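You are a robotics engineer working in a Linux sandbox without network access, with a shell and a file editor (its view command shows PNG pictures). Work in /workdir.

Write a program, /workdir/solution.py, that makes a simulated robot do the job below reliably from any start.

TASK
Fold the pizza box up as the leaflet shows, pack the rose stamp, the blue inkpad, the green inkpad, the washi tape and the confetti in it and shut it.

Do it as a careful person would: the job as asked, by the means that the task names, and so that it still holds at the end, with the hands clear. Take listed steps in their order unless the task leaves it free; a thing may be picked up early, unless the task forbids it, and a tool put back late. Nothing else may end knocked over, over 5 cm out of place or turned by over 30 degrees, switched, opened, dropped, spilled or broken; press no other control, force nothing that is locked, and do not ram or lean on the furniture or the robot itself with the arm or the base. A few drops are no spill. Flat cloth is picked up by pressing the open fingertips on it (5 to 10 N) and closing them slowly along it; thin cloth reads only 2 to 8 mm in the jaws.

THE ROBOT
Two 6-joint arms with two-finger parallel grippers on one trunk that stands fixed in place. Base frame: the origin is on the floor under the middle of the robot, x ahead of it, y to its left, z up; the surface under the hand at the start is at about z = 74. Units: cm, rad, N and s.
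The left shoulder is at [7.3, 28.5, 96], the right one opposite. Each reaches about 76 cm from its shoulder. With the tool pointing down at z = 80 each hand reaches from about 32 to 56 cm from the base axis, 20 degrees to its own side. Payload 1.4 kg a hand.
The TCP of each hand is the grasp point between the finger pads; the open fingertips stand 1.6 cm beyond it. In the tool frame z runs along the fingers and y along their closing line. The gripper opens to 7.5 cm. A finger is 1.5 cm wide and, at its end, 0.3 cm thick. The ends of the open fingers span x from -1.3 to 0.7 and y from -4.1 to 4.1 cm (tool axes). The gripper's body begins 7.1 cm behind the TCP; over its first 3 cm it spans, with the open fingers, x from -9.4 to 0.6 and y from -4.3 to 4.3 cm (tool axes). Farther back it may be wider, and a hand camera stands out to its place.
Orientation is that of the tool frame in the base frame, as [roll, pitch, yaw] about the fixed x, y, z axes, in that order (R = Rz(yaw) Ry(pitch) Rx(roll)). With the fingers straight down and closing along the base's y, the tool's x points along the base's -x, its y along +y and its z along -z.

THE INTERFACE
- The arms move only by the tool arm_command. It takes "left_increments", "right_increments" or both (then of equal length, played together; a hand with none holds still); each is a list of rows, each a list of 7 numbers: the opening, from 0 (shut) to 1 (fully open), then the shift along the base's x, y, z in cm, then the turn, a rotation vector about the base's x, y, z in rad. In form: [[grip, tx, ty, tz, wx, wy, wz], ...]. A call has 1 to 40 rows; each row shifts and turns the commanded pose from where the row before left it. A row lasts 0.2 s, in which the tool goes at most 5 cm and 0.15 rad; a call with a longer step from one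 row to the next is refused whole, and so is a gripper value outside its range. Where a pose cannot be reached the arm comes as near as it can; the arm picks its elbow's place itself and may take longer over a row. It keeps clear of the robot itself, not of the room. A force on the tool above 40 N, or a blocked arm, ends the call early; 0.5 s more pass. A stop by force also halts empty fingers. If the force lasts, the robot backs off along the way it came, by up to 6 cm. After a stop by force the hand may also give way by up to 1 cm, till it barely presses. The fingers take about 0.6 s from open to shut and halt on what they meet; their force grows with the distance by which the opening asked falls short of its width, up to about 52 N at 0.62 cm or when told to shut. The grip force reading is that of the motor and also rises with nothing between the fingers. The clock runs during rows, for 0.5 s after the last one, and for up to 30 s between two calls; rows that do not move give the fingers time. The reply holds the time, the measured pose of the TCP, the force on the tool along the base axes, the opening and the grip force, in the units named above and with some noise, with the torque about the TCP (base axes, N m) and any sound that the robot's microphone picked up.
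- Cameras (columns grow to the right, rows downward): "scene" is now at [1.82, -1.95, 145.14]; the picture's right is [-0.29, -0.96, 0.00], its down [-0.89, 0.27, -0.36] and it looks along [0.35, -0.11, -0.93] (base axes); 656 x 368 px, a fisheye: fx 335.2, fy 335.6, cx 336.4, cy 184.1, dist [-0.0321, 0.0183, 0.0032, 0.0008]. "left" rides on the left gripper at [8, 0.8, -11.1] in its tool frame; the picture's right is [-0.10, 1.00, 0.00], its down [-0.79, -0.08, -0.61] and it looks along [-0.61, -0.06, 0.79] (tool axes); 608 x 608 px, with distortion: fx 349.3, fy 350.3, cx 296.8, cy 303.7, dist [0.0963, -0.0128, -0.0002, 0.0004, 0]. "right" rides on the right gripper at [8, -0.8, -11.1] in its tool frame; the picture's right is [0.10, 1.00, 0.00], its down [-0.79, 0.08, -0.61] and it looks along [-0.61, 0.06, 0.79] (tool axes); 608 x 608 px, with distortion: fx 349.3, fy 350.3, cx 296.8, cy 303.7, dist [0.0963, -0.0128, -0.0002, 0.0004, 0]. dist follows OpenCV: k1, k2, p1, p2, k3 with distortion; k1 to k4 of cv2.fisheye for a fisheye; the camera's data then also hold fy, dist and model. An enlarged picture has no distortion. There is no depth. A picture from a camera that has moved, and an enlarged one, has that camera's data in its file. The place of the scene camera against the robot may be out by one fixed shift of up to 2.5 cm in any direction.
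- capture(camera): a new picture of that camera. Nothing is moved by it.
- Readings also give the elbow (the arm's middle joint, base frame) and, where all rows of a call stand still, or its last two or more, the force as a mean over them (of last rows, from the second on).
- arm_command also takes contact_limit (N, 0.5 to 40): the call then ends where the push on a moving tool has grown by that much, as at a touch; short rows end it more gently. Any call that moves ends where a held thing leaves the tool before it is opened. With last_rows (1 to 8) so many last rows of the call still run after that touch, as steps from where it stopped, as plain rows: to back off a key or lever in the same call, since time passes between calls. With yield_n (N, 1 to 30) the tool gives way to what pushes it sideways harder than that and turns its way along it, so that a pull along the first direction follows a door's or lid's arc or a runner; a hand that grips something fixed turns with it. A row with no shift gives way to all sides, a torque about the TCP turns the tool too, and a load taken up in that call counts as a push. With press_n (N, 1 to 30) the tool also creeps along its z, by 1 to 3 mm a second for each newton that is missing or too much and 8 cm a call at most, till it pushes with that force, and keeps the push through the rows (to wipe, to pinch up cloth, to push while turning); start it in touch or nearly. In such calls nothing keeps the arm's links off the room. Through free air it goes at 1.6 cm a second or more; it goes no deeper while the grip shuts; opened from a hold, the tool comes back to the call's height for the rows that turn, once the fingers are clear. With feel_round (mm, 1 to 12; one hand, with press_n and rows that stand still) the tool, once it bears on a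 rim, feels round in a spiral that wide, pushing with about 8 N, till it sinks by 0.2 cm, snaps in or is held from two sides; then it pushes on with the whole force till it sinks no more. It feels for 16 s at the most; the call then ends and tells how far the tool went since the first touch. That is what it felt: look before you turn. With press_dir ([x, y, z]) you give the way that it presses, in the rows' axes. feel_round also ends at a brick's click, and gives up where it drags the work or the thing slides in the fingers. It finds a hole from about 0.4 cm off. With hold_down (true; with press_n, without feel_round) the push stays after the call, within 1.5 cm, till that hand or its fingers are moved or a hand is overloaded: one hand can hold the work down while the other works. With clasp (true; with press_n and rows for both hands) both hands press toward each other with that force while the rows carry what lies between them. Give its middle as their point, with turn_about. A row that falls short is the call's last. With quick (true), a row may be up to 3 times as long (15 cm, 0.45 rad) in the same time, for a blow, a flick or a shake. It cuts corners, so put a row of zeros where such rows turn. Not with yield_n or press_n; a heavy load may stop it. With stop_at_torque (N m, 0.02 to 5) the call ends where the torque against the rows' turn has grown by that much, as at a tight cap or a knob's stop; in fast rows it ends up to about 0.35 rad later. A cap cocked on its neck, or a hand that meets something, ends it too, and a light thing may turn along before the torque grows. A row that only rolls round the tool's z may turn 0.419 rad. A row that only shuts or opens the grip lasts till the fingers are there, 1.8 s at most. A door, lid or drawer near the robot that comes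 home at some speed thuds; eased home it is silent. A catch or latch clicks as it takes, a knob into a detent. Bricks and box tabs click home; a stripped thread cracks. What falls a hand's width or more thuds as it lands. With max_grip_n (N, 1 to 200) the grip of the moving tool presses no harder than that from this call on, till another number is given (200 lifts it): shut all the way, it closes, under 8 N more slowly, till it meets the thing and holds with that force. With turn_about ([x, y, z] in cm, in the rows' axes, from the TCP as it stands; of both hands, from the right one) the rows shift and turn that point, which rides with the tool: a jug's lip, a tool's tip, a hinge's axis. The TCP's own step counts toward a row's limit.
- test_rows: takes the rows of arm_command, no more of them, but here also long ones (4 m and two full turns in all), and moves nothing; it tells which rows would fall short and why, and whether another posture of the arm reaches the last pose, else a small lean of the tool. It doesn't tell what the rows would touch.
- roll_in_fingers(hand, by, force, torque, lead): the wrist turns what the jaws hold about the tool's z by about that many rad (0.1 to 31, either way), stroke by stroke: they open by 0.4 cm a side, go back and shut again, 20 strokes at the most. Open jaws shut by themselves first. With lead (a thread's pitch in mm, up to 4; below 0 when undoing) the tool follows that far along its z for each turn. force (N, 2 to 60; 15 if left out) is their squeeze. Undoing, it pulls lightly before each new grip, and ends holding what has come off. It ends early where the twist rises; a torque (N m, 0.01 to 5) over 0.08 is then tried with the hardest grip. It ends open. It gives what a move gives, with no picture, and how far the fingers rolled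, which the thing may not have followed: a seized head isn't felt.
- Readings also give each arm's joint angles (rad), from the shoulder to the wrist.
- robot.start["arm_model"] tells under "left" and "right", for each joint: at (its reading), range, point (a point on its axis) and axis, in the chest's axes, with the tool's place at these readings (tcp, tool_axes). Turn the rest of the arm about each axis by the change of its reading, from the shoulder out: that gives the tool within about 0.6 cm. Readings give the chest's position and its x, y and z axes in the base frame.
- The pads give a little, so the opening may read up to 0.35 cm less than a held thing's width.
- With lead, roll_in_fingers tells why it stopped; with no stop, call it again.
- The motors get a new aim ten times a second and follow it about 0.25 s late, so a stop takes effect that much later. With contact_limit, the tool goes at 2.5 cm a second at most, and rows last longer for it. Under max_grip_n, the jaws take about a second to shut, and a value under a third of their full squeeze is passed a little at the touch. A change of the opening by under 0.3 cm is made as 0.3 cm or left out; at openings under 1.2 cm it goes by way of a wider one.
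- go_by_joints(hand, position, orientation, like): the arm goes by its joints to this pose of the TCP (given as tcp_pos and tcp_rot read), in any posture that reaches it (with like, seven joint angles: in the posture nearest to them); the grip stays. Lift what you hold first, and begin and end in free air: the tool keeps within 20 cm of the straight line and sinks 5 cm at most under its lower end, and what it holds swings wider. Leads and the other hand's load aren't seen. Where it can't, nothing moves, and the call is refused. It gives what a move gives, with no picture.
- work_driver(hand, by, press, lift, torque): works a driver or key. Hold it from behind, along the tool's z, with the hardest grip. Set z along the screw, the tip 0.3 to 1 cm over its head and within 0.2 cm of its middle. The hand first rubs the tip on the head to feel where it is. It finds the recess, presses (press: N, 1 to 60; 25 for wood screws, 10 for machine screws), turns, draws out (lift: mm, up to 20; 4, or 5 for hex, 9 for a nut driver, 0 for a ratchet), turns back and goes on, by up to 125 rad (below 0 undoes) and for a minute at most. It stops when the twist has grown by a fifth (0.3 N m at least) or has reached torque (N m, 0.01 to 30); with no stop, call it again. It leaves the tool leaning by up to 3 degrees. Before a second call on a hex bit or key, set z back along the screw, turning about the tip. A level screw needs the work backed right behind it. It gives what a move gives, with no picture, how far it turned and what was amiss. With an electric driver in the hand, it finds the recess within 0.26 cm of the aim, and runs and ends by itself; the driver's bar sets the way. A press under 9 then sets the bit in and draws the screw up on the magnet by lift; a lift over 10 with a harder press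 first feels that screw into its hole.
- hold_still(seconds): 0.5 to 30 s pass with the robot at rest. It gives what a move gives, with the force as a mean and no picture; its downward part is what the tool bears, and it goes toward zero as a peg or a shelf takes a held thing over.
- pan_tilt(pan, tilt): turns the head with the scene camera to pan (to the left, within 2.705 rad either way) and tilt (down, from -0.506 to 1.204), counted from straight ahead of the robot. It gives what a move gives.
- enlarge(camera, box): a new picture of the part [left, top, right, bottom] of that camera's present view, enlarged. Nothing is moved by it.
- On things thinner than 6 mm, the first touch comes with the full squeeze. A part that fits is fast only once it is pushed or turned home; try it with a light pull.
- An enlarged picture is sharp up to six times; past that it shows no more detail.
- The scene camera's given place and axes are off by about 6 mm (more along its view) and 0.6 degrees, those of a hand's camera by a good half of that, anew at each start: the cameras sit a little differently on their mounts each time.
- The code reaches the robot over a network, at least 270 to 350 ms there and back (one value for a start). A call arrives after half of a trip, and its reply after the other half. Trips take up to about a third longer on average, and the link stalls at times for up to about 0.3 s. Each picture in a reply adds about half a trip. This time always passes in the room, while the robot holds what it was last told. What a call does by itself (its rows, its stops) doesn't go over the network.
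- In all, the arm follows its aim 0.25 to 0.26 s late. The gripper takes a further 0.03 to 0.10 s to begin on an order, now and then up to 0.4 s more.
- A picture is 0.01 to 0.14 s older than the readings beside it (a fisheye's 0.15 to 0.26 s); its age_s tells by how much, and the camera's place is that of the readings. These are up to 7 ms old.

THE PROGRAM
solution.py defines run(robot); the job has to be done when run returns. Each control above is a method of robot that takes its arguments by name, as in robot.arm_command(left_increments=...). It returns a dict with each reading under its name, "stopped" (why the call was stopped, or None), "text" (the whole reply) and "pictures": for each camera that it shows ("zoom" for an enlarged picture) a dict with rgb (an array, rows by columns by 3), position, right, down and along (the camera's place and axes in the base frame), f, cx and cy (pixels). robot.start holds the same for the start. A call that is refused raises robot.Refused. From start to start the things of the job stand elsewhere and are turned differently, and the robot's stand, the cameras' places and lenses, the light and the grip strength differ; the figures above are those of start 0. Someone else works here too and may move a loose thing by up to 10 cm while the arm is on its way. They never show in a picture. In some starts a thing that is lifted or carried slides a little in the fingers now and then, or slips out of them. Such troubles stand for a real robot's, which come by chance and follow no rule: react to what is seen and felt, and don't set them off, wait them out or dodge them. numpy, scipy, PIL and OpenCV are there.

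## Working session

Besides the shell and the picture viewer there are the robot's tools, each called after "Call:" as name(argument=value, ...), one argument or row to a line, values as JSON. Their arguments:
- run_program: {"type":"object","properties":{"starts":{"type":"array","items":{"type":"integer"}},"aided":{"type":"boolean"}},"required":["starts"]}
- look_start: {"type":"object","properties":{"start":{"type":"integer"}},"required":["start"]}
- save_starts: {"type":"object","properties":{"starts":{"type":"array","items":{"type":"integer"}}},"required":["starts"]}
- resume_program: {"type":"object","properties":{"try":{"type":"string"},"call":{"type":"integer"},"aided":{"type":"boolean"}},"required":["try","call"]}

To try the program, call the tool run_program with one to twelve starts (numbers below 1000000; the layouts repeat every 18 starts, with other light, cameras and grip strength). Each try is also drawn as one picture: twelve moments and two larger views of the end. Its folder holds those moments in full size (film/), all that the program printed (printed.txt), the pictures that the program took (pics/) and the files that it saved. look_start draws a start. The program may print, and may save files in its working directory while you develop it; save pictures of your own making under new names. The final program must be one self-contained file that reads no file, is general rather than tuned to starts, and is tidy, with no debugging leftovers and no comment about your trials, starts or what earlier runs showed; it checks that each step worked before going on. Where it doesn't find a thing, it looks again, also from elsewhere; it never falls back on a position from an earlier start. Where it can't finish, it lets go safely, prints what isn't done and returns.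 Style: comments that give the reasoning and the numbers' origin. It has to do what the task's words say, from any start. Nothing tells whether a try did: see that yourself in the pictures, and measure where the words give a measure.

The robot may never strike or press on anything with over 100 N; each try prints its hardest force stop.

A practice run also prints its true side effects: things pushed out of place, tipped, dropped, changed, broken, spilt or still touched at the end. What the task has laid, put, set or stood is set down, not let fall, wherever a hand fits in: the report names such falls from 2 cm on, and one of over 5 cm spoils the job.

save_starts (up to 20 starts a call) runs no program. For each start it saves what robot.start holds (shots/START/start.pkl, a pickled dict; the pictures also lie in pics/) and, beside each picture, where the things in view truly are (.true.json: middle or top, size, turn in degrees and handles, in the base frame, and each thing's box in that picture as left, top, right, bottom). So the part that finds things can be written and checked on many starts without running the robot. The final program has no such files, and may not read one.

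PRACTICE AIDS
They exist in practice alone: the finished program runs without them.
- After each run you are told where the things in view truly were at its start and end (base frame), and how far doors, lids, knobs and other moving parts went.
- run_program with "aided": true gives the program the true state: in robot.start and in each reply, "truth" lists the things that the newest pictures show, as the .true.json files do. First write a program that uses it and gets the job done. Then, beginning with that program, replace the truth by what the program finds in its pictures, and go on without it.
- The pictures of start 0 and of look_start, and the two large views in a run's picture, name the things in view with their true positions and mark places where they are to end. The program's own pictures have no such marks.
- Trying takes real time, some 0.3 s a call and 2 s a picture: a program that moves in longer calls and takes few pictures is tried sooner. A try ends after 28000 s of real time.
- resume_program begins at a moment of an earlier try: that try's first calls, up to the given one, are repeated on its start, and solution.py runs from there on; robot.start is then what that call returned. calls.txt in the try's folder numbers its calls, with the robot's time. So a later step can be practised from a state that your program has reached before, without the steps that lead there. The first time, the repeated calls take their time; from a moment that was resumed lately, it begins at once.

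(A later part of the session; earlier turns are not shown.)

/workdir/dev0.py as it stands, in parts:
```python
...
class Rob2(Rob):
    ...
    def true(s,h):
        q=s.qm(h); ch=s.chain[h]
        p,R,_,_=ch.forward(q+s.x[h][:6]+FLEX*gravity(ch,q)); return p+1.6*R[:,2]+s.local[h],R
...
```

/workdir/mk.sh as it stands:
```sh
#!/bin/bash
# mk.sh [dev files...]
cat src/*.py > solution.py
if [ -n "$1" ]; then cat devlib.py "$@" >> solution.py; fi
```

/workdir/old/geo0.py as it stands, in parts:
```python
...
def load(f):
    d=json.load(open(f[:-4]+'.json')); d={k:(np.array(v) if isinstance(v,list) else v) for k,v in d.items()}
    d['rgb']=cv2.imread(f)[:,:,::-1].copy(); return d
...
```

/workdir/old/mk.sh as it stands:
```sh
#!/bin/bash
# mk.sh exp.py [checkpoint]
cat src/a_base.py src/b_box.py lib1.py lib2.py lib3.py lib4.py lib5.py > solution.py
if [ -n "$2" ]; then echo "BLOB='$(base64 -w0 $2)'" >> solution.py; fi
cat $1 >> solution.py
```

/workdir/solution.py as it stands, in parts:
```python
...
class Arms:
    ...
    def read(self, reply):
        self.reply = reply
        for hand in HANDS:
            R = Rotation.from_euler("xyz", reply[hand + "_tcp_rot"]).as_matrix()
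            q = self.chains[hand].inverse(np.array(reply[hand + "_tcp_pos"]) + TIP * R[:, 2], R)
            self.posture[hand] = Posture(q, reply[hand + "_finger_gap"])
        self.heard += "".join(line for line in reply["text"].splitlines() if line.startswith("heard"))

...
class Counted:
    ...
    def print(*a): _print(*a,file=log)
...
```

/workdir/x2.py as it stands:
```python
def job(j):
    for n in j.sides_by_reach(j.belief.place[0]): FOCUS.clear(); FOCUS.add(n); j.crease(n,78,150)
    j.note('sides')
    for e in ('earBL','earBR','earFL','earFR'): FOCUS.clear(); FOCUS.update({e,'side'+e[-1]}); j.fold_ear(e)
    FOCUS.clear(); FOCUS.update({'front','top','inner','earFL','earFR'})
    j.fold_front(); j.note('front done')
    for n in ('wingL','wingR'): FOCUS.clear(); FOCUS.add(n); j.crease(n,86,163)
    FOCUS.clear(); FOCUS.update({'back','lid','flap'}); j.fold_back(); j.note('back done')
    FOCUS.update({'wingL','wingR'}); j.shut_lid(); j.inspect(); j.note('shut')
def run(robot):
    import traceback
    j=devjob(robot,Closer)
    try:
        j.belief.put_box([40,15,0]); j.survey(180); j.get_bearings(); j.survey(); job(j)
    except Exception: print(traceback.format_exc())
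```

```bash
cd /workdir && ./mk.sh x2.py && python -c "import ast;ast.parse(open('solution.py').read())" && python - <<'E'
import json,glob
for k in range(18):
    T={}
    for f in glob.glob(f'/workdir/shots/{k}/pics/*.true.json'):
        d=json.load(open(f)); d=d if isinstance(d,list) else d.get('things',d)
        for t in d: T[t['name']]=t
    b=T['pizza box']; print(k,b['centre'],b['yaw'],[(n,[round(x) for x in T[n]['centre'][:2]],round(T[n].get('yaw',0))) for n in T if 'tray' in n])
E
```

```text
0 [31.7, 3.2, 74.1] -16.0 []
1 [47.9, 20.4, 74.1] -9.0 [('gift goods tray', [44, -19], 84)]
2 [45.4, 16.0, 74.1] 22.0 [('gift goods tray', [50, -14], -90)]
3 [44.4, 13.5, 74.1] 3.0 [('gift goods tray', [41, -23], 45)]
4 [36.7, 21.1, 74.1] 8.0 []
5 [37.0, 19.5, 74.1] 3.0 [('gift goods tray', [46, -12], -87)]
6 [38.0, 16.1, 74.1] 6.0 [('gift goods tray', [35, -22], -13)]
7 [46.5, 17.4, 74.1] 5.0 [('gift goods tray', [52, -14], -125)]
8 [46.4, 29.1, 74.1] 5.0 [('gift goods tray', [44, -9], 176)]
9 [39.2, 20.8, 74.1] -5.0 []
10 [42.7, 29.2, 74.1] 10.0 []
11 [33.0, 9.3, 74.1] -5.0 [('gift goods tray', [34, -25], 83)]
12 [31.8, 14.5, 74.1] -19.0 [('gift goods tray', [41, -18], 179)]
13 [52.3, 23.0, 74.1] -2.0 []
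14 [32.3, 19.2, 74.1] -8.0 [('gift goods tray', [37, -10], -113)]
15 [33.7, 20.4, 74.1] -15.0 [('gift goods tray', [36, -13], 21)]
16 [42.8, 14.5, 74.1] 0.0 []
17 [33.4, 18.1, 74.1] -10.0 [('gift goods tray', [34, -13], -21)]
```

Call:
run_program(
  starts=[13,0,10,2],
  aided=true,
)

```text
start 13: the program ran to its end; ended at 870 s after 396 calls; force stops 0; side effects: none; picture: runs/061_start13/film.png
truly, at the start (base frame, cm): pizza box middle [52.3, 23.0, 74.1], turned -2.0 degrees; rose stamp middle [45.7, -13.5, 75.4], turned 23.0 degrees; pizza box inside top [52.3, 23.1, 74.2], turned -2.0 degrees; blue inkpad middle [43.4, -6.7, 75.3], turned 14.0 degrees; green inkpad middle [50.2, -4.6, 75.3], turned 21.0 degrees; washi tape middle [52.5, -11.4, 75.3], turned 18.0 degrees; confetti middle [51.2, -19.4, 75.4], turned 18.0 degrees; pizza box left front ear middle [41.3, 13.7, 74.1], turned to -0.0 degrees (shut 90.0, open 0.0); pizza box left side middle [41.6, 23.3, 74.1], turned to -0.0 degrees (shut 90.0, open 0.0); pizza box front wall middle [52.0, 13.3, 74.1], turned to -0.0 degrees (shut 90.0, open 0.0); pizza box wall top middle [51.9, 10.5, 74.1], turned to -0.0 degrees (shut 90.0, open 0.0); pizza box left back ear middle [42.0, 32.9, 74.1], turned to 0.0 degrees (shut 90.0, open 0.0); pizza box inner wall middle [51.8, 7.6, 74.1], turned to -0.0 degrees (shut 90.0, open 0.0); pizza box back wall middle [52.7, 32.6, 74.1], turned to -0.0 degrees (shut 90.0, open 0.0); pizza box left lid wing middle [43.3, 42.5, 74.1], turned to 0.0 degrees (shut 90.0, open 0.0); pizza box right front ear middle [62.6, 12.9, 74.1], turned to -0.0 degrees (shut 90.0, open 0.0)
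truly, at the end (base frame, cm): pizza box middle [41.4, 18.1, 74.1], turned 0.0 degrees; rose stamp middle [45.7, -13.5, 75.4], turned 23.0 degrees; pizza box inside top [41.4, 18.2, 74.2], turned 0.0 degrees; blue inkpad middle [43.4, -6.7, 75.3], turned 14.0 degrees; green inkpad middle [50.2, -4.6, 75.3], turned 21.0 degrees; washi tape middle [52.5, -11.4, 75.3], turned 18.0 degrees; confetti middle [51.2, -19.4, 75.4], turned 18.0 degrees; pizza box left lid wing middle [31.7, 37.2, 74.1], turned to 0.3 degrees (shut 90.0, open 0.0); pizza box lid flap middle [41.3, 45.7, 74.1], turned to 0.0 degrees (shut 90.0, open 0.0); pizza box lid middle [41.4, 36.9, 74.1], turned to 0.0 degrees (shut 90.0, open 0.0); pizza box left back ear middle [35.3, 25.7, 77.2], turned to 71.1 degrees (shut 90.0, open 0.0); pizza box back wall middle [41.4, 27.7, 74.1], turned to -0.0 degrees (shut 90.0, open 0.0); pizza box right lid wing middle [51.1, 37.3, 74.1], turned to 0.7 degrees (shut 90.0, open 0.0); pizza box left side middle [32.7, 18.0, 76.7], turned to 77.4 degrees (shut 90.0, open 0.0); pizza box right back ear middle [47.5, 25.9, 77.2], turned to 67.7 degrees (shut 90.0, open 0.0)
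truly, parts that move: pizza box left front ear turns from 90 (shut) to 0 (open) degrees: -0 at the start, -5.4 to 167.3 on the way, 88 at the end; pizza box left side turns from 90 (shut) to 0 (open) degrees: -0 at the start, -0 to 138.6 on the way, 77.4 at the end; pizza box front wall turns from 90 (shut) to 0 (open) degrees: -0 at the start, -3 to 90.5 on the way, 49.8 at the end; pizza box wall top turns from 90 (shut) to 0 (open) degrees: -0 at the start, -0.4 to 85.8 on the way, 49.4 at the end; pizza box left back ear turns from 90 (shut) to 0 (open) degrees: 0 at the start, -5.3 to 167.6 on the way, 71.1 at the end; pizza box inner wall turns from 90 (shut) to 0 (open) degrees: -0 at the start, -0 to 12.2 on the way, 1.4 at the end; pizza box back wall turns from 90 (shut) to 0 (open) degrees: -0 at the start, -1.1 to 0.8 on the way, -0 at the end; pizza box left lid wing turns from 90 (shut) to 0 (open) degrees: 0 at the start, 0 to 0.4 on the way, 0.3 at the end

start 0: the program ran to its end; ended at 1124 s after 456 calls; force stops 0; side effects: none; picture: runs/061_start0/film.png
truly, at the start (base frame, cm): pizza box middle [31.7, 3.2, 74.1], turned -16.0 degrees; rose stamp middle [39.5, -20.6, 75.4], turned -85.0 degrees; pizza box inside top [31.8, 3.3, 74.2], turned -16.0 degrees; blue inkpad middle [46.7, -20.4, 75.3], turned -94.0 degrees; green inkpad middle [46.7, -27.6, 75.3], turned -86.0 degrees; washi tape middle [39.5, -27.7, 75.3], turned -90.0 degrees; confetti middle [32.3, -24.0, 75.4], turned -90.0 degrees; pizza box front wall middle [29.0, -6.1, 74.1], turned to -0.0 degrees (shut 90.0, open 0.0); pizza box left side middle [21.4, 6.2, 74.1], turned to -0.0 degrees (shut 90.0, open 0.0); pizza box left front ear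 middle [18.8, -3.1, 74.1], turned to -0.0 degrees (shut 90.0, open 0.0); pizza box wall top middle [28.2, -8.8, 74.1], turned to -0.0 degrees (shut 90.0, open 0.0); pizza box inner wall middle [27.5, -11.5, 74.1], turned to -0.0 degrees (shut 90.0, open 0.0); pizza box back wall middle [34.4, 12.5, 74.1], turned to -0.0 degrees (shut 90.0, open 0.0); pizza box left back ear middle [24.1, 15.4, 74.1], turned to 0.0 degrees (shut 90.0, open 0.0); pizza box right side middle [42.0, 0.2, 74.1], turned to -0.0 degrees (shut 90.0, open 0.0); pizza box right front ear middle [39.3, -9.1, 74.1], turned to -0.0 degrees (shut 90.0, open 0.0)
truly, at the end (base frame, cm): pizza box middle [41.1, 19.9, 74.1], turned -4.0 degrees; rose stamp middle [39.5, -20.6, 75.4], turned -85.0 degrees; pizza box inside top [41.1, 20.0, 74.2], turned -4.0 degrees; blue inkpad middle [46.7, -20.4, 75.3], turned -93.0 degrees; green inkpad middle [46.7, -27.6, 75.3], turned -86.0 degrees; washi tape middle [39.5, -27.7, 75.3], turned -90.0 degrees; confetti middle [32.3, -24.0, 75.4], turned -90.0 degrees; pizza box left lid wing middle [32.7, 39.7, 74.1], turned to 0.6 degrees (shut 90.0, open 0.0); pizza box lid flap middle [42.9, 47.4, 74.1], turned to 0.0 degrees (shut 90.0, open 0.0); pizza box lid middle [42.3, 38.7, 74.1], turned to -0.0 degrees (shut 90.0, open 0.0); pizza box left back ear middle [35.7, 27.9, 77.1], turned to 71.2 degrees (shut 90.0, open 0.0); folded cream t-shirt middle [51.2, -55.5, 77.1], turned -89.0 degrees; folded cream t-shirt middle [51.5, -55.0, 75.0], turned -91.0 degrees; pizza box back wall middle [41.7, 29.5, 74.1], turned to 0.0 degrees (shut 90.0, open 0.0); pizza box left side middle [32.6, 20.4, 76.7], turned to 81.3 degrees (shut 90.0, open 0.0);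 gift goods tray middle [39.5, -24.1, 74.6], turned -90.0 degrees
truly, parts that move: pizza box front wall turns from 90 (shut) to 0 (open) degrees: -0 at the start, -3.2 to 91.2 on the way, 52.3 at the end; pizza box left side turns from 90 (shut) to 0 (open) degrees: -0 at the start, -0 to 141.7 on the way, 81.3 at the end; pizza box left front ear turns from 90 (shut) to 0 (open) degrees: -0 at the start, -11.6 to 167.4 on the way, 88.7 at the end; pizza box wall top turns from 90 (shut) to 0 (open) degrees: -0 at the start, -10 to 82.4 on the way, 14.5 at the end; pizza box inner wall turns from 90 (shut) to 0 (open) degrees: -0 at the start, -0 to 116.2 on the way, 69.1 at the end; pizza box back wall turns from 90 (shut) to 0 (open) degrees: -0 at the start, -0.7 to 0.9 on the way, 0 at the end; pizza box left back ear turns from 90 (shut) to 0 (open) degrees: 0 at the start, -11.6 to 168.7 on the way, 71.2 at the end; pizza box right side turns from 90 (shut) to 0 (open) degrees: -0 at the start, -0 to 141.3 on the way, 81.5 at the end

start 10: the program ran to its end; ended at 939 s after 402 calls; force stops 0; side effects: none; picture: runs/061_start10/film.png
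truly, at the start (base frame, cm): pizza box middle [42.7, 29.2, 74.1], turned 10.0 degrees; rose stamp middle [39.7, -5.4, 75.4], turned 89.0 degrees; pizza box inside top [42.7, 29.4, 74.2], turned 10.0 degrees; blue inkpad middle [32.5, -4.9, 75.3], turned 81.0 degrees; green inkpad middle [33.2, 2.2, 75.3], turned 88.0 degrees; washi tape middle [40.4, 1.6, 75.3], turned 84.0 degrees; confetti middle [47.2, -2.8, 75.4], turned 84.0 degrees; pizza box left front ear middle [34.0, 17.7, 74.1], turned to -0.0 degrees (shut 90.0, open 0.0); pizza box left side middle [32.2, 27.3, 74.1], turned to -0.0 degrees (shut 90.0, open 0.0); pizza box front wall middle [44.5, 19.7, 74.1], turned to -0.0 degrees (shut 90.0, open 0.0); pizza box wall top middle [45.0, 16.9, 74.1], turned to -0.0 degrees (shut 90.0, open 0.0); pizza box inner wall middle [45.5, 14.1, 74.1], turned to -0.0 degrees (shut 90.0, open 0.0); pizza box left back ear middle [30.5, 36.7, 74.1], turned to 0.0 degrees (shut 90.0, open 0.0); pizza box back wall middle [41.0, 38.7, 74.1], turned to -0.0 degrees (shut 90.0, open 0.0); pizza box right front ear middle [55.0, 21.6, 74.1], turned to -0.0 degrees (shut 90.0, open 0.0); pizza box right side middle [53.3, 31.1, 74.1], turned to -0.0 degrees (shut 90.0, open 0.0)
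truly, at the end (base frame, cm): pizza box middle [40.7, 19.4, 74.1], turned -2.0 degrees; rose stamp middle [39.7, -5.4, 75.4], turned 89.0 degrees; pizza box inside top [40.7, 19.6, 74.2], turned -2.0 degrees; blue inkpad middle [32.5, -4.9, 75.3], turned 81.0 degrees; green inkpad middle [33.2, 2.2, 75.3], turned 88.0 degrees; washi tape middle [40.3, 1.9, 75.3], turned 83.0 degrees; confetti middle [47.2, -2.8, 75.4], turned 84.0 degrees; pizza box left lid wing middle [31.6, 38.9, 74.1], turned to 0.4 degrees (shut 90.0, open 0.0); pizza box lid flap middle [41.5, 47.0, 74.1], turned to 0.0 degrees (shut 90.0, open 0.0); pizza box lid middle [41.3, 38.3, 74.1], turned to -0.0 degrees (shut 90.0, open 0.0); pizza box left back ear middle [34.9, 27.3, 77.2], turned to 69.9 degrees (shut 90.0, open 0.0); pizza box back wall middle [41.0, 29.1, 74.1], turned to 0.0 degrees (shut 90.0, open 0.0); pizza box right lid wing middle [50.9, 38.3, 74.1], turned to 0.6 degrees (shut 90.0, open 0.0); pizza box left side middle [32.1, 19.7, 76.7], turned to 77.7 degrees (shut 90.0, open 0.0); pizza box right back ear middle [47.1, 27.0, 77.2], turned to 69.1 degrees (shut 90.0, open 0.0); folded cream t-shirt middle [56.2, -35.5, 77.1], turned -89.0 degrees
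truly, parts that move: pizza box left front ear turns from 90 (shut) to 0 (open) degrees: -0 at the start, -6 to 167.9 on the way, 88.5 at the end; pizza box left side turns from 90 (shut) to 0 (open) degrees: -0 at the start, -0 to 138.9 on the way, 77.7 at the end; pizza box front wall turns from 90 (shut) to 0 (open) degrees: -0 at the start, -1 to 90.6 on the way, 49.9 at the end; pizza box wall top turns from 90 (shut) to 0 (open) degrees: -0 at the start, -0.3 to 85.2 on the way, 49.1 at the end; pizza box inner wall turns from 90 (shut) to 0 (open) degrees: -0 at the start, -0.1 to 11.3 on the way, 1.4 at the end; pizza box left back ear turns from 90 (shut) to 0 (open) degrees: 0 at the start, -6 to 167.5 on the way, 69.9 at the end; pizza box back wall turns from 90 (shut) to 0 (open) degrees: -0 at the start, -1.2 to 0.4 on the way, 0 at the end; pizza box right front ear turns from 90 (shut) to 0 (open) degrees: -0 at the start, -6.9 to 165.2 on the way, 87.7 at the end

start 2: the program ran to its end; ended at 1384 s after 596 calls; force stops 0; side effects: none; picture: runs/061_start2/film.png
truly, at the start (base frame, cm): pizza box middle [45.4, 16.0, 74.1], turned 22.0 degrees; rose stamp middle [49.9, -10.6, 75.4], turned -85.0 degrees; pizza box inside top [45.4, 16.2, 74.2], turned 22.0 degrees; blue inkpad middle [57.1, -10.4, 75.3], turned -94.0 degrees; green inkpad middle [57.1, -17.6, 75.3], turned -87.0 degrees; washi tape middle [49.9, -17.7, 75.3], turned -90.0 degrees; confetti middle [42.7, -13.9, 75.4], turned -90.0 degrees; gift goods tray middle [49.9, -14.0, 74.6], turned -90.0 degrees; pizza box left side middle [35.5, 12.0, 74.1], turned to -0.0 degrees (shut 90.0, open 0.0); pizza box left front ear middle [39.2, 3.0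, 74.1], turned to -0.0 degrees (shut 90.0, open 0.0); pizza box left back ear middle [31.9, 20.9, 74.1], turned to 0.0 degrees (shut 90.0, open 0.0); pizza box inner wall middle [51.2, 1.8, 74.1], turned to -0.0 degrees (shut 90.0, open 0.0); pizza box wall top middle [50.1, 4.4, 74.1], turned to -0.0 degrees (shut 90.0, open 0.0); pizza box front wall middle [49.1, 7.1, 74.1], turned to -0.0 degrees (shut 90.0, open 0.0); pizza box left lid wing middle [29.2, 30.1, 74.1], turned to 0.0 degrees (shut 90.0, open 0.0); pizza box back wall middle [41.8, 25.0, 74.1], turned to -0.0 degrees (shut 90.0, open 0.0)
truly, at the end (base frame, cm): pizza box middle [40.5, 22.1, 74.1], turned 0.0 degrees; rose stamp middle [49.9, -10.6, 75.4], turned -85.0 degrees; pizza box inside top [40.5, 22.3, 74.3], turned 0.0 degrees; blue inkpad middle [57.1, -10.4, 75.3], turned -94.0 degrees; green inkpad middle [57.1, -17.6, 75.3], turned -87.0 degrees; washi tape middle [49.9, -17.7, 75.3], turned -90.0 degrees; confetti middle [42.7, -13.9, 75.4], turned -90.0 degrees; pizza box left lid wing middle [30.7, 41.3, 74.1], turned to 0.2 degrees (shut 90.0, open 0.0); pizza box lid flap middle [40.3, 49.7, 74.1], turned to 0.0 degrees (shut 90.0, open 0.0); pizza box lid middle [40.4, 41.0, 74.1], turned to 0.0 degrees (shut 90.0, open 0.0); pizza box left back ear middle [33.8, 29.0, 77.6], turned to 87.5 degrees (shut 90.0, open 0.0); pizza box back wall middle [40.4, 31.8, 74.1], turned to -0.0 degrees (shut 90.0, open 0.0); pizza box left side middle [31.3, 22.1, 76.5], turned to 64.5 degrees (shut 90.0, open 0.0); pizza box right lid wing middle [50.1, 41.4, 74.1], turned to 0.5 degrees (shut 90.0, open 0.0); pizza box right back ear middle [47.2, 29.4, 77.6], turned to 79.9 degrees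 (shut 90.0, open 0.0); folded cream t-shirt middle [61.2, -45.5, 77.1], turned -89.0 degrees
truly, parts that move: pizza box left side turns from 90 (shut) to 0 (open) degrees: -0 at the start, -0 to 140.2 on the way, 64.5 at the end; pizza box left front ear turns from 90 (shut) to 0 (open) degrees: -0 at the start, -8.7 to 166.5 on the way, 88.1 at the end; pizza box left back ear turns from 90 (shut) to 0 (open) degrees: 0 at the start, -8.7 to 167.2 on the way, 87.5 at the end; pizza box inner wall turns from 90 (shut) to 0 (open) degrees: -0 at the start, -0 to 5.7 on the way, 1.4 at the end; pizza box wall top turns from 90 (shut) to 0 (open) degrees: -0 at the start, -0.3 to 6.4 on the way, 1.5 at the end; pizza box front wall turns from 90 (shut) to 0 (open) degrees: -0 at the start, -1.9 to 123.8 on the way, 72.4 at the end; pizza box left lid wing turns from 90 (shut) to 0 (open) degrees: 0 at the start, 0 to 0.4 on the way, 0.2 at the end; pizza box back wall turns from 90 (shut) to 0 (open) degrees: -0 at the start, -1.3 to 0.3 on the way, -0 at the end
```

```bash
cd /workdir; cut -c1-190 runs/061_start13/log.txt | grep -v -e ' touch ' -e ' lifted ' -e ' bent '
```

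```text
49/26 angle sideL -0.02 | sideL=-0 [52.3 23 -2]
49/26 style sideL [-1 -12 0 33] 0.14 | sideL=-0 [52.3 23 -2]
66/32 lift 5.88 [[0.33 -0.07] [-5.55 -0.17]] 33 -12 | sideL=0 [52 23 -2]
74/37 angle sideL 9.29 | sideL=9 [52.1 23 -2]
74/37 style sideL [-1 0 0 33] 0.11 | sideL=9 [52.1 23 -2]
90/43 lift 5.68 [[0.32 -0.16] [-5.35 -0.28]] 33 0 | sideL=9 [52 23 -2]
98/48 angle sideL 16.77 | sideL=17 [52.9 23.1 -1]
98/48 style sideL [-1 -12 0 33] 0.11 | sideL=17 [52.9 23.1 -1]
115/54 lift 5.64 [[0.33 -0.08] [-5.3 -0.18]] 33 -12 | sideL=17 [52.6 23.1 -1]
123/59 angle sideL 22.97 | sideL=22 [53.5 23 0]
123/59 settle [53.31 23.17 -0.01] 133.58 [40 19 -0.04] 1.82 | sideL=22 [53.5 23 0]
123/59 style sideL [1 0 0 -20 -20] 0.38 | sideL=22 [53.5 23 0]
134/63 pinch 0.17 -20 [-20] 0 | sideL=67 [53.9 22.6 -1]
146/68 settle [41.84 18.94 -0.02] 13.17 [40 19 -0.04] 1.82 | sideL=36 [42.1 18.6 -1]
146/68 style sideL [1 0 0 -20 -20] 0.38 | sideL=36 [42.1 18.6 -1]
157/72 pinch 0.17 -20 [-20] 0 | sideL=67 [42.5 18.4 -1]
167/77 style sideL [-1 -12 0 -20 38] 0.15 | sideL=37 [41.8 18.7 -2]
176/81 pinch 0.17 -20 [38] -12 | sideL=68 [41.8 18.4 -2]
188/87 angle sideL 64.56 | sideL=64 [41.7 18.7 -1]
188/87 settle [41.43 18.98 -0.03] 9.73 [40 19 -0.04] 1.82 | sideL=64 [41.7 18.7 -1]
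188/87 style sideL [1 0 0 -12 -12] 0.59 | sideL=64 [41.7 18.7 -1]
199/91 pinch 0.17 -12 [-12] 0 | sideL=77 [41.6 18.6 -2]
208/96 style sideL [1 0 0] 0.42 | sideL=64 [40.3 18.6 -2]
223/103 nip 4.66 150 5 0 | sideL=137 [40.2 18.6 -2]
232/107 angle sideL 73.39 | sideL=74 [40.2 18.6 -2]
232/107 style sideL [1 0 0] 0.4 | sideL=74 [40.2 18.6 -2]
246/114 nip 5.27 153 6 0 | sideL=139 [40 18.6 -2]
255/118 angle sideL 78.22 | sideL=78 [40.1 18.6 -2]
255/118 angle sideR 0.39 | sideR=1 [40.1 18.6 -2]
255/118 style sideR [1 0 0 40] 0.35 | sideR=1 [40.1 18.6 -2]
272/124 lift 6.49 [[0.98 -0.1] [-5.5 -0.35]] 40 0 | sideR=1 [40.4 18.5 -2]
281/129 angle sideR 7.4 | sideR=7 [40 18.6 -3]
281/129 style sideR [1 0 0 40] 0.35 | sideR=7 [40 18.6 -3]
298/135 lift 6.7 [[1.18 -0.11] [-5.51 -0.37]] 40 0 | sideR=7 [40.4 18.6 -2]
307/140 angle sideR 18.28 | sideR=19 [39.9 18.7 -3]
307/140 style sideR [1 0 0 -12 38] 0.11 | sideR=19 [39.9 18.7 -3]
318/144 pinch 0.17 -12 [38] 0 | sideR=77 [39.4 18.9 -2]
330/150 angle sideR 63.95 | sideR=127 [39.6 18.7 -3]
330/150 style sideR [1 0 0] 0.34 | sideR=127 [39.6 18.7 -3]
343/157 nip 4.65 150 5 0 | sideR=139 [39.3 18.8 -3]
351/161 angle sideR 75.17 | sideR=139 [39.2 18.8 -3]
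351/161 style sideR [1 0 0] 0.34 | sideR=139 [39.2 18.8 -3]
364/168 nip 5.27 153 6 0 | sideR=143 [39 18.9 -3]
371/172 angle sideR 80.44 | sideR=143 [39 18.9 -3]
371/172 sides | sideR=143 [39 18.9 -3]
371/172 ear earBL -1 0 0.54 | earBL=-0 sideL=77 [39 18.9 -3]
371/172 pin [[0 -15] -90 25 -90] 0.33 | earBL=-0 sideL=77 [39 18.9 -3]
398/182 rolled | earBL=168 sideL=89 [38.9 18.9 -3]
413/189 ear earBR 1 0 0.56 | sideR=81 earBR=-1 [38.9 19 -3]
413/189 pin [[0 -15] -90 25 -90] 0.33 | sideR=81 earBR=-1 [38.9 19 -3]
442/199 rolled | sideR=90 earBR=163 [38.6 19 -2]
458/206 ear earFL -1 0 0.38 | sideL=79 earFL=-0 [38.6 19 -2]
458/206 pin [[6 -16.5] -73 33 -90] 0.19 | sideL=79 earFL=-0 [38.6 19 -2]
487/216 rolled | sideL=90 earFL=167 [38.5 19 -1]
504/223 ear earFR 1 12 0.28 | sideR=82 earFR=-1 [38.5 19 -1]
504/223 pin [[-6 -16.5] -125 41 45] 0.14 | sideR=82 earFR=-1 [38.5 19 -1]
trying again: the jaws missed the ear
537/238 ear earFR 1 0 0.1 | sideR=82 earFR=-1 [38.7 19.4 -1]
537/238 pin [[-6 -16.5] -125 25 90] 0.13 | sideR=82 earFR=-1 [38.7 19.4 -1]
567/248 rolled | sideR=91 earFR=164 [39.4 19.1 -3]
586/255 front is [0.09 0.13 0.12]  | earFL=88 front=-3 top=1 inner=1 earFR=164 [39.4 19.2 -3]
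586/255 front [1 0] 0.29 | earFL=88 front=-3 top=1 inner=1 earFR=164 [39.4 19.2 -3]
586/255 pin [[-2.5 0.8] 90 25 90] 0.43 | earFL=88 front=-3 top=1 inner=1 earFR=164 [39.4 19.2 -3]
610/266 edge 0.26 | earFL=88 front=0 top=0 inner=0 earFR=87 [39.4 19.3 -3]
617/269 edge -0 | earFL=88 front=0 top=0 inner=0 earFR=87 [39.4 19.3 -3]
622/270 front up | earFL=89 front=87 top=7 inner=6 earFR=89 [39.4 19.3 -3]
632/275 front is [40.19 3.64 0.11]  | earFL=88 front=87 top=7 inner=6 earFR=89 [39.4 19.2 -3]
632/275 front [1 20] 0.29 | earFL=88 front=87 top=7 inner=6 earFR=89 [39.4 19.2 -3]
632/275 pin [[-2.5 2] 90 33 90] 0.3 | earFL=88 front=87 top=7 inner=6 earFR=89 [39.4 19.2 -3]
   see#55 right True [49 76] {'earBL': 15, 'sideL': 9, 'sideR': -11} [-1.5 0.5 -0.4]
654/283 wrenched | earFL=121 front=90 top=84 inner=12 earFR=90 [40.5 19 -3]
661/286 down | earFL=120 front=90 top=86 inner=10 earFR=90 [40.8 19.6 -2]
664/287 shut 0 | earFL=105 front=90 top=84 inner=2 earFR=93 [41.1 20.7 -2]
   see#56 scene False [174 386] {'earBL': 18} [-1.8 -3.6 0.6]
678/297 front is [48.74 39.68 17]  | earFL=88 front=90 top=84 inner=2 earFR=93 [40.8 23.1 -4]
678/297 settle [40.37 23.43 -0.07] 8.54 [40 15.25 -0.04] 0.03 | earFL=88 front=90 top=84 inner=2 earFR=93 [40.8 23.1 -4]
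678/297 style sideL [1 0 0 -12 -12] 0.54 | earFL=88 front=90 top=84 inner=2 earFR=93 [40.8 23.1 -4]
   see#58 left True [174 217] {'inner': 13, 'top': -10} [-0.4 0.3 -0.3]
691/301 pinch 0.17 -12 [-12] 0 | earFL=88 front=51 top=50 inner=2 earFR=87 [40.8 23.1 -4]
701/306 front [1 10] 0.24 | earFL=88 front=51 top=50 inner=2 earFR=87 [40.4 15.1 -2]
701/306 pin [[-2.5 2] 90 25 90] 0.21 | earFL=88 front=51 top=50 inner=2 earFR=87 [40.4 15.1 -2]
   see#60 left True [191 221] {'inner': 12, 'top': -9} [-0.4 0.3 0.2]
trying again: the right hand can't reach [38.9  1.  78.9]
718/315 front is [49.03 40.74 13.64]  | earFL=88 front=51 top=50 inner=2 earFR=87 [40.5 15.4 -2]
718/315 front [1 10] 0.25 | earFL=88 front=51 top=50 inner=2 earFR=87 [40.5 15.4 -2]
718/315 pin [[-2.5 2] 90 25 90] 0.21 | earFL=88 front=51 top=50 inner=2 earFR=87 [40.5 15.4 -2]
   see#62 left True [192 222] {'inner': 12, 'top': -9} [-0.5 0.3 -0]
trying again: the right hand can't reach [38.8  1.3 78.9]
735/324 front is [48.81 40.93 13.29]  | earFL=88 front=51 top=50 inner=2 earFR=87 [40.6 15.7 -2]
735/324 front [1 10] 0.21 | earFL=88 front=51 top=50 inner=2 earFR=87 [40.6 15.7 -2]
735/324 pin [[-2.5 2] 90 25 90] 0.21 | earFL=88 front=51 top=50 inner=2 earFR=87 [40.6 15.7 -2]
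   see#64 left True [194 229] {'inner': 11} [-0.5 0.2 0.1]
trying again: the right hand can't reach [38.9  1.6 78.9]
752/333 front is [48.85 41.06 12.99]  | earFL=88 front=51 top=50 inner=2 earFR=87 [40.6 15.8 -2]
752/333 front [1 20] 0.27 | earFL=88 front=51 top=50 inner=2 earFR=87 [40.6 15.8 -2]
752/333 pin [[-2.5 2] 90 33 90] 0.3 | earFL=88 front=51 top=50 inner=2 earFR=87 [40.6 15.8 -2]
   see#66 left True [191 226] {'inner': 11} [-0.5 0.3 0.1]
trying again: the right hand can't reach [38.2  1.8 78.8]
769/342 front is [48.49 41.44 12.89]  | earFL=88 front=50 top=50 inner=2 earFR=87 [40.7 16.2 -1]
769/342 front [1 20] 0.28 | earFL=88 front=50 top=50 inner=2 earFR=87 [40.7 16.2 -1]
769/342 pin [[-2.5 2] 90 33 90] 0.3 | earFL=88 front=50 top=50 inner=2 earFR=87 [40.7 16.2 -1]
   see#68 left True [190 221] {'inner': 11} [-0.5 0.3 -0.7]
trying again: the right hand can't reach [38.4  2.1 78.8]
785/351 front is [48.19 41.61 12.8]  | earFL=88 front=50 top=50 inner=2 earFR=87 [40.8 16.5 -1]
785/351 front [1 20] 0.25 | earFL=88 front=50 top=50 inner=2 earFR=87 [40.8 16.5 -1]
785/351 pin [[-2.5 2] 90 33 90] 0.3 | earFL=88 front=50 top=50 inner=2 earFR=87 [40.8 16.5 -1]
   see#70 left True [186 220] {'inner': 11} [-0.5 0.3 -0.4]
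trying again: the right hand can't reach [38.6  2.4 78.8]
802/360 front is [48.3 41.84 12.47]  | earFL=88 front=50 top=50 inner=2 earFR=87 [40.9 16.7 -1]
802/360 front [1 20] 0.26 | earFL=88 front=50 top=50 inner=2 earFR=87 [40.9 16.7 -1]
802/360 pin [[-2.5 2] 90 33 90] 0.3 | earFL=88 front=50 top=50 inner=2 earFR=87 [40.9 16.7 -1]
   see#72 left True [191 222] {'inner': 11} [-0.5 0.3 -0.2]
trying again: the right hand can't reach [38.8  2.6 78.8]
819/369 front is [48.36 42.02 12.17]  | earFL=88 front=50 top=49 inner=2 earFR=87 [41 17 -1]
819/369 front [1 20] 0.27 | earFL=88 front=50 top=49 inner=2 earFR=87 [41 17 -1]
819/369 pin [[-2.5 2] 90 33 90] 0.3 | earFL=88 front=50 top=49 inner=2 earFR=87 [41 17 -1]
   see#74 left True [188 220] {'inner': 10} [-0.5 0.3 0]
trying again: the right hand can't reach [38.9  2.9 78.8]
836/378 front is [48.55 41.91 11.91]  | earFL=88 front=50 top=49 inner=2 earFR=87 [41.2 17.6 0]
836/378 front [1 20] 0.24 | earFL=88 front=50 top=49 inner=2 earFR=87 [41.2 17.6 0]
836/378 pin [[-2.5 2] 90 33 90] 0.3 | earFL=88 front=50 top=49 inner=2 earFR=87 [41.2 17.6 0]
   see#76 left True [188 219] {'inner': 10} [-0.5 0.3 -0.5]
trying again: the right hand can't reach [39.2  3.5 78.8]
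852/387 front is [48.13 42.18 11.76]  | earFL=88 front=50 top=49 inner=2 earFR=87 [41.3 17.8 0]
852/387 front [1 20] 0.26 | earFL=88 front=50 top=49 inner=2 earFR=87 [41.3 17.8 0]
852/387 pin [[-2.5 2] 90 33 90] 0.3 | earFL=88 front=50 top=49 inner=2 earFR=87 [41.3 17.8 0]
   see#78 left True [197 229] {'inner': 10} [-0.5 0.3 -0.3]
trying again: the right hand can't reach [39.3  3.7 78.7]
Traceback (most recent call last):
  File "solution.py", line 1860, in run
    j.belief.put_box([40,15,0]); j.survey(180); j.get_bearings(); j.survey(); job(j)
                                                                              ~~~^^^
  File "solution.py", line 1852, in job
    j.fold_front(); j.note('front done')
    ~~~~~~~~~~~~^^
  File "solution.py", line 1645, in fold_front
    raise GiveUp("the front wall doesn't lock")
<run_path>.GiveUp: the front wall doesn't lock
```

```bash
cd /workdir && for s in 0 10 2; do echo == $s; grep -n -e 'trying' -e STOP runs/061_start$s/log.txt | cut -c1-220 | head -8; awk '/front is/{f=1} f' runs/061_start$s/log.txt | grep -v -e ' touch ' -e ' pin ' | cut -c1-170 | head -24; done
```

```text
== 0
582/242 front is [-0.12 -0.09 -0.09]  | earFR=166 front=-1 top=0 inner=0 earFL=88 [40.8 17 0]
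582/242 settle [40.99 16.88 -0] 62.84 [39.5 16.75 0] 0.76 | earFR=166 front=-1 top=0 inner=0 earFL=88 [40.8 17 0]
582/242 style sideL [1 0 0 -12 -12] 0.62 | earFR=166 front=-1 top=0 inner=0 earFL=88 [40.8 17 0]
593/246 pinch 0.17 -12 [-12] 0 | earFR=88 front=0 top=0 inner=0 earFL=88 [40.8 16.9 0]
603/251 front [1 0] 0.62 | earFR=88 front=0 top=0 inner=0 earFL=88 [39.2 16.8 0]
627/262 edge 0.48 | earFR=88 front=-0 top=0 inner=0 earFL=88 [39.2 16.8 0]
635/265 edge 0.05 | earFR=88 front=0 top=1 inner=1 earFL=88 [39.2 16.8 0]
640/266 front up | earFR=89 front=88 top=10 inner=6 earFL=89 [39.2 16.9 0]
651/271 front is [40.9 6.92 -0.08]  | earFR=89 front=88 top=10 inner=6 earFL=89 [39.2 16.8 0]
651/271 front [1 20] 0.41 | earFR=89 front=88 top=10 inner=6 earFL=89 [39.2 16.8 0]
   see#54 right True [57 81] {'earBL': 17, 'earBR': 15, 'sideR': -7} [-0.3 0.2 -1.2]
673/279 wrenched | earFR=102 front=91 top=62 inner=49 earFL=108 [39.8 16.5 1]
680/282 down | earFR=100 front=91 top=61 inner=54 earFL=106 [40 17.1 1]
682/283 shut 1.1 | earFR=90 front=90 top=82 inner=85 earFL=90 [40.1 17.5 2]
   see#55 scene True [317 407] {'earBL': 18} [0.2 -0.2 -0.8]
691/287 front is [49.17 45.64 43.15]  | earFR=90 front=90 top=82 inner=85 earFL=90 [39.7 16.8 1]
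691/287 front [1 20] 0.41 | earFR=90 front=90 top=82 inner=85 earFL=90 [39.7 16.8 1]
   see#56 left True [153 225] {'earBL': 15} [0.2 -0.2 -0.8]
   see#57 right True [75 92] {'earBL': 19} [-1.2 -0 -1.8]
713/295 wrenched | earFR=90 front=90 top=5 inner=101 earFL=124 [41.1 16.7 2]
721/298 down | earFR=91 front=90 top=-5 inner=112 earFL=121 [41.7 18.2 2]
723/299 shut 2.87 | earFR=92 front=90 top=-6 inner=113 earFL=120 [41.7 18.2 2]
731/303 front is [48.2 39.59 47.66]  | earFR=92 front=90 top=-6 inner=113 earFL=120 [41.2 16.9 1]
731/303 settle [41.43 16.81 0.01] 78.23 [39.5 16.75 0] 0.76 | earFR=92 front=90 top=-6 inner=113 earFL=120 [41.2 16.9 1]
== 10
107:trying again: the right hand can't reach [38.3  4.  78.9]
113:trying again: the right hand can't reach [39.5  4.  78.8]
123:trying again: the right hand can't reach [38.1  3.9 78.8]
129:trying again: the right hand can't reach [39.2  3.9 78.8]
135:trying again: the right hand can't reach [40.4  3.8 78.8]
145:trying again: the right hand can't reach [38.   3.9 78.7]
151:trying again: the right hand can't reach [38.1  4.1 78.7]
157:trying again: the right hand can't reach [38.3  4.3 78.7]
579/240 front is [0.06 0.15 0.15]  | earFL=89 front=0 top=0 inner=0 earFR=165 [40.3 28 -2]
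579/240 front [1 10] 0.21 | earFL=89 front=0 top=0 inner=0 earFR=165 [40.3 28 -2]
605/251 edge 0.6 | earFL=89 front=0 top=0 inner=0 earFR=88 [40.3 28 -2]
614/254 edge 0.11 | earFL=89 front=1 top=1 inner=1 earFR=88 [40.3 28 -2]
618/255 front up | earFL=90 front=90 top=6 inner=6 earFR=90 [40.3 28 -2]
630/260 front is [41.49 4.16 0.15]  | earFL=89 front=90 top=6 inner=6 earFR=90 [40.3 28 -2]
630/260 settle [39.93 27.79 -0.04] 18.2 [40 18.25 -0.04] 1.2 | earFL=89 front=90 top=6 inner=6 earFR=90 [40.3 28 -2]
630/260 style sideL [1 0 0 -12 -12] 0.49 | earFL=89 front=90 top=6 inner=6 earFR=90 [40.3 28 -2]
642/264 pinch 0.15 -12 [-12] 0 | earFL=89 front=42 top=1 inner=1 earFR=88 [40.5 27.9 -3]
653/269 front [1 20] 0.15 | earFL=89 front=42 top=1 inner=1 earFR=88 [40.6 18.5 -2]
   see#54 right True [46 78] {'earBL': 16, 'sideL': 10} [-1.6 -0.1 -1]
675/277 wrenched | earFL=125 front=91 top=84 inner=11 earFR=94 [41.8 18.3 -1]
683/280 down | earFL=125 front=91 top=85 inner=10 earFR=94 [41.8 18.3 -1]
685/281 shut 0 | earFL=108 front=89 top=83 inner=2 earFR=92 [42.1 19.1 -1]
   see#55 scene True [347 435] {'earBL': 10} [-0.4 -0.3 0.3]
694/285 front is [49.43 39.42 15.85]  | earFL=108 front=89 top=83 inner=2 earFR=92 [41.9 22 -3]
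694/285 settle [41.48 21.74 -0.05] 6.63 [40 18.25 -0.04] 1.2 | earFL=108 front=89 top=83 inner=2 earFR=92 [41.9 22 -3]
694/285 style sideL [1 0 0 -12 -12] 0.59 | earFL=108 front=89 top=83 inner=2 earFR=92 [41.9 22 -3]
   see#56 left True [133 187] {'earBL': 10, 'inner': 13, 'top': -10} [-0.4 -0.3 0.3]
706/289 pinch 0.15 -12 [-12] 0 | earFL=89 front=51 top=49 inner=2 earFR=88 [42.1 22 -3]
716/294 front [1 20] 0.15 | earFL=89 front=51 top=49 inner=2 earFR=88 [40.6 18.5 -2]
   see#58 left True [182 216] {'inner': 12} [-0.3 -0.2 -0.2]
trying again: the right hand can't reach [38.3  4.  78.9]
734/303 front is [48.9 40.34 14.01]  | earFL=89 front=51 top=49 inner=2 earFR=89 [41.8 18.5 -2]
== 2
72:trying again: the jaws missed the ear
584/244 front is [0.03 0.06 0.05]  | earFL=88 front=-1 top=0 inner=0 earFR=165 [40.8 16 -3]
584/244 front [1 0] 0.34 | earFL=88 front=-1 top=0 inner=0 earFR=165 [40.8 16 -3]
609/255 edge 0.67 | earFL=88 front=0 top=0 inner=0 earFR=88 [40.8 16 -3]
616/258 edge 0.06 | earFL=88 front=0 top=1 inner=1 earFR=88 [40.8 16 -3]
621/259 front up | earFL=89 front=89 top=6 inner=6 earFR=89 [40.8 16 -3]
633/264 front is [41.11 4.26 0.04]  | earFL=89 front=89 top=6 inner=6 earFR=89 [40.8 16 -3]
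633/264 front [1 10] 0.25 | earFL=89 front=89 top=6 inner=6 earFR=89 [40.8 16 -3]
   see#53 right True [74 82] {'earBR': 6} [0.1 -0.7 -0.6]
655/272 wrenched | earFL=125 front=108 top=1 inner=1 earFR=125 [40.8 16 -3]
663/275 down | earFL=88 front=70 top=2 inner=2 earFR=87 [41.3 24.1 -2]
665/276 shut 0 | earFL=88 front=65 top=2 inner=2 earFR=87 [41.3 24.2 -1]
   see#54 scene False [27 354] {'sideL': 18, 'earBR': 8} [-0.5 -9.3 -2.6]
679/286 front is [58.75 9.28 -6.82]  | earFL=88 front=65 top=2 inner=2 earFR=87 [41.4 24.6 -1]
679/286 settle [41.52 24.01 -0.04] 10.66 [40 15.25 -0.04] 0.03 | earFL=88 front=65 top=2 inner=2 earFR=87 [41.4 24.6 -1]
679/286 style sideL [1 0 0 -12 -12] 0.58 | earFL=88 front=65 top=2 inner=2 earFR=87 [41.4 24.6 -1]
   see#56 left True [143 191] {'top': 9, 'inner': -8} [0.1 -0.6 -1.4]
694/290 pinch 0.17 -12 [-12] 0 | earFL=88 front=58 top=1 inner=1 earFR=87 [41.6 24.6 -1]
704/295 front [1 10] 0.26 | earFL=88 front=58 top=1 inner=1 earFR=87 [40.3 15.8 -1]
   see#58 left True [164 190] {'top': 9} [0.1 -0.7 -0.9]
   see#59 right True [55 59] {'inner': -8, 'top': 9} [0.1 -0.7 -0.9]
726/303 wrenched | earFL=132 front=113 top=1 inner=1 earFR=132 [40.3 15.8 -1]
734/306 down | earFL=88 front=73 top=2 inner=2 earFR=87 [40.6 23.5 0]
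736/307 shut 0 | earFL=88 front=67 top=2 inner=2 earFR=87 [40.6 23.7 0]
   see#60 scene False [39 311] {'sideL': 14} [-0.2 -9 -2.9]
```

```bash
cd /workdir && grep -n "wrench\|def roll\|def front" old/*.py | head -20
```

```text
old/lib5.py:71:def front_lift(b):
```

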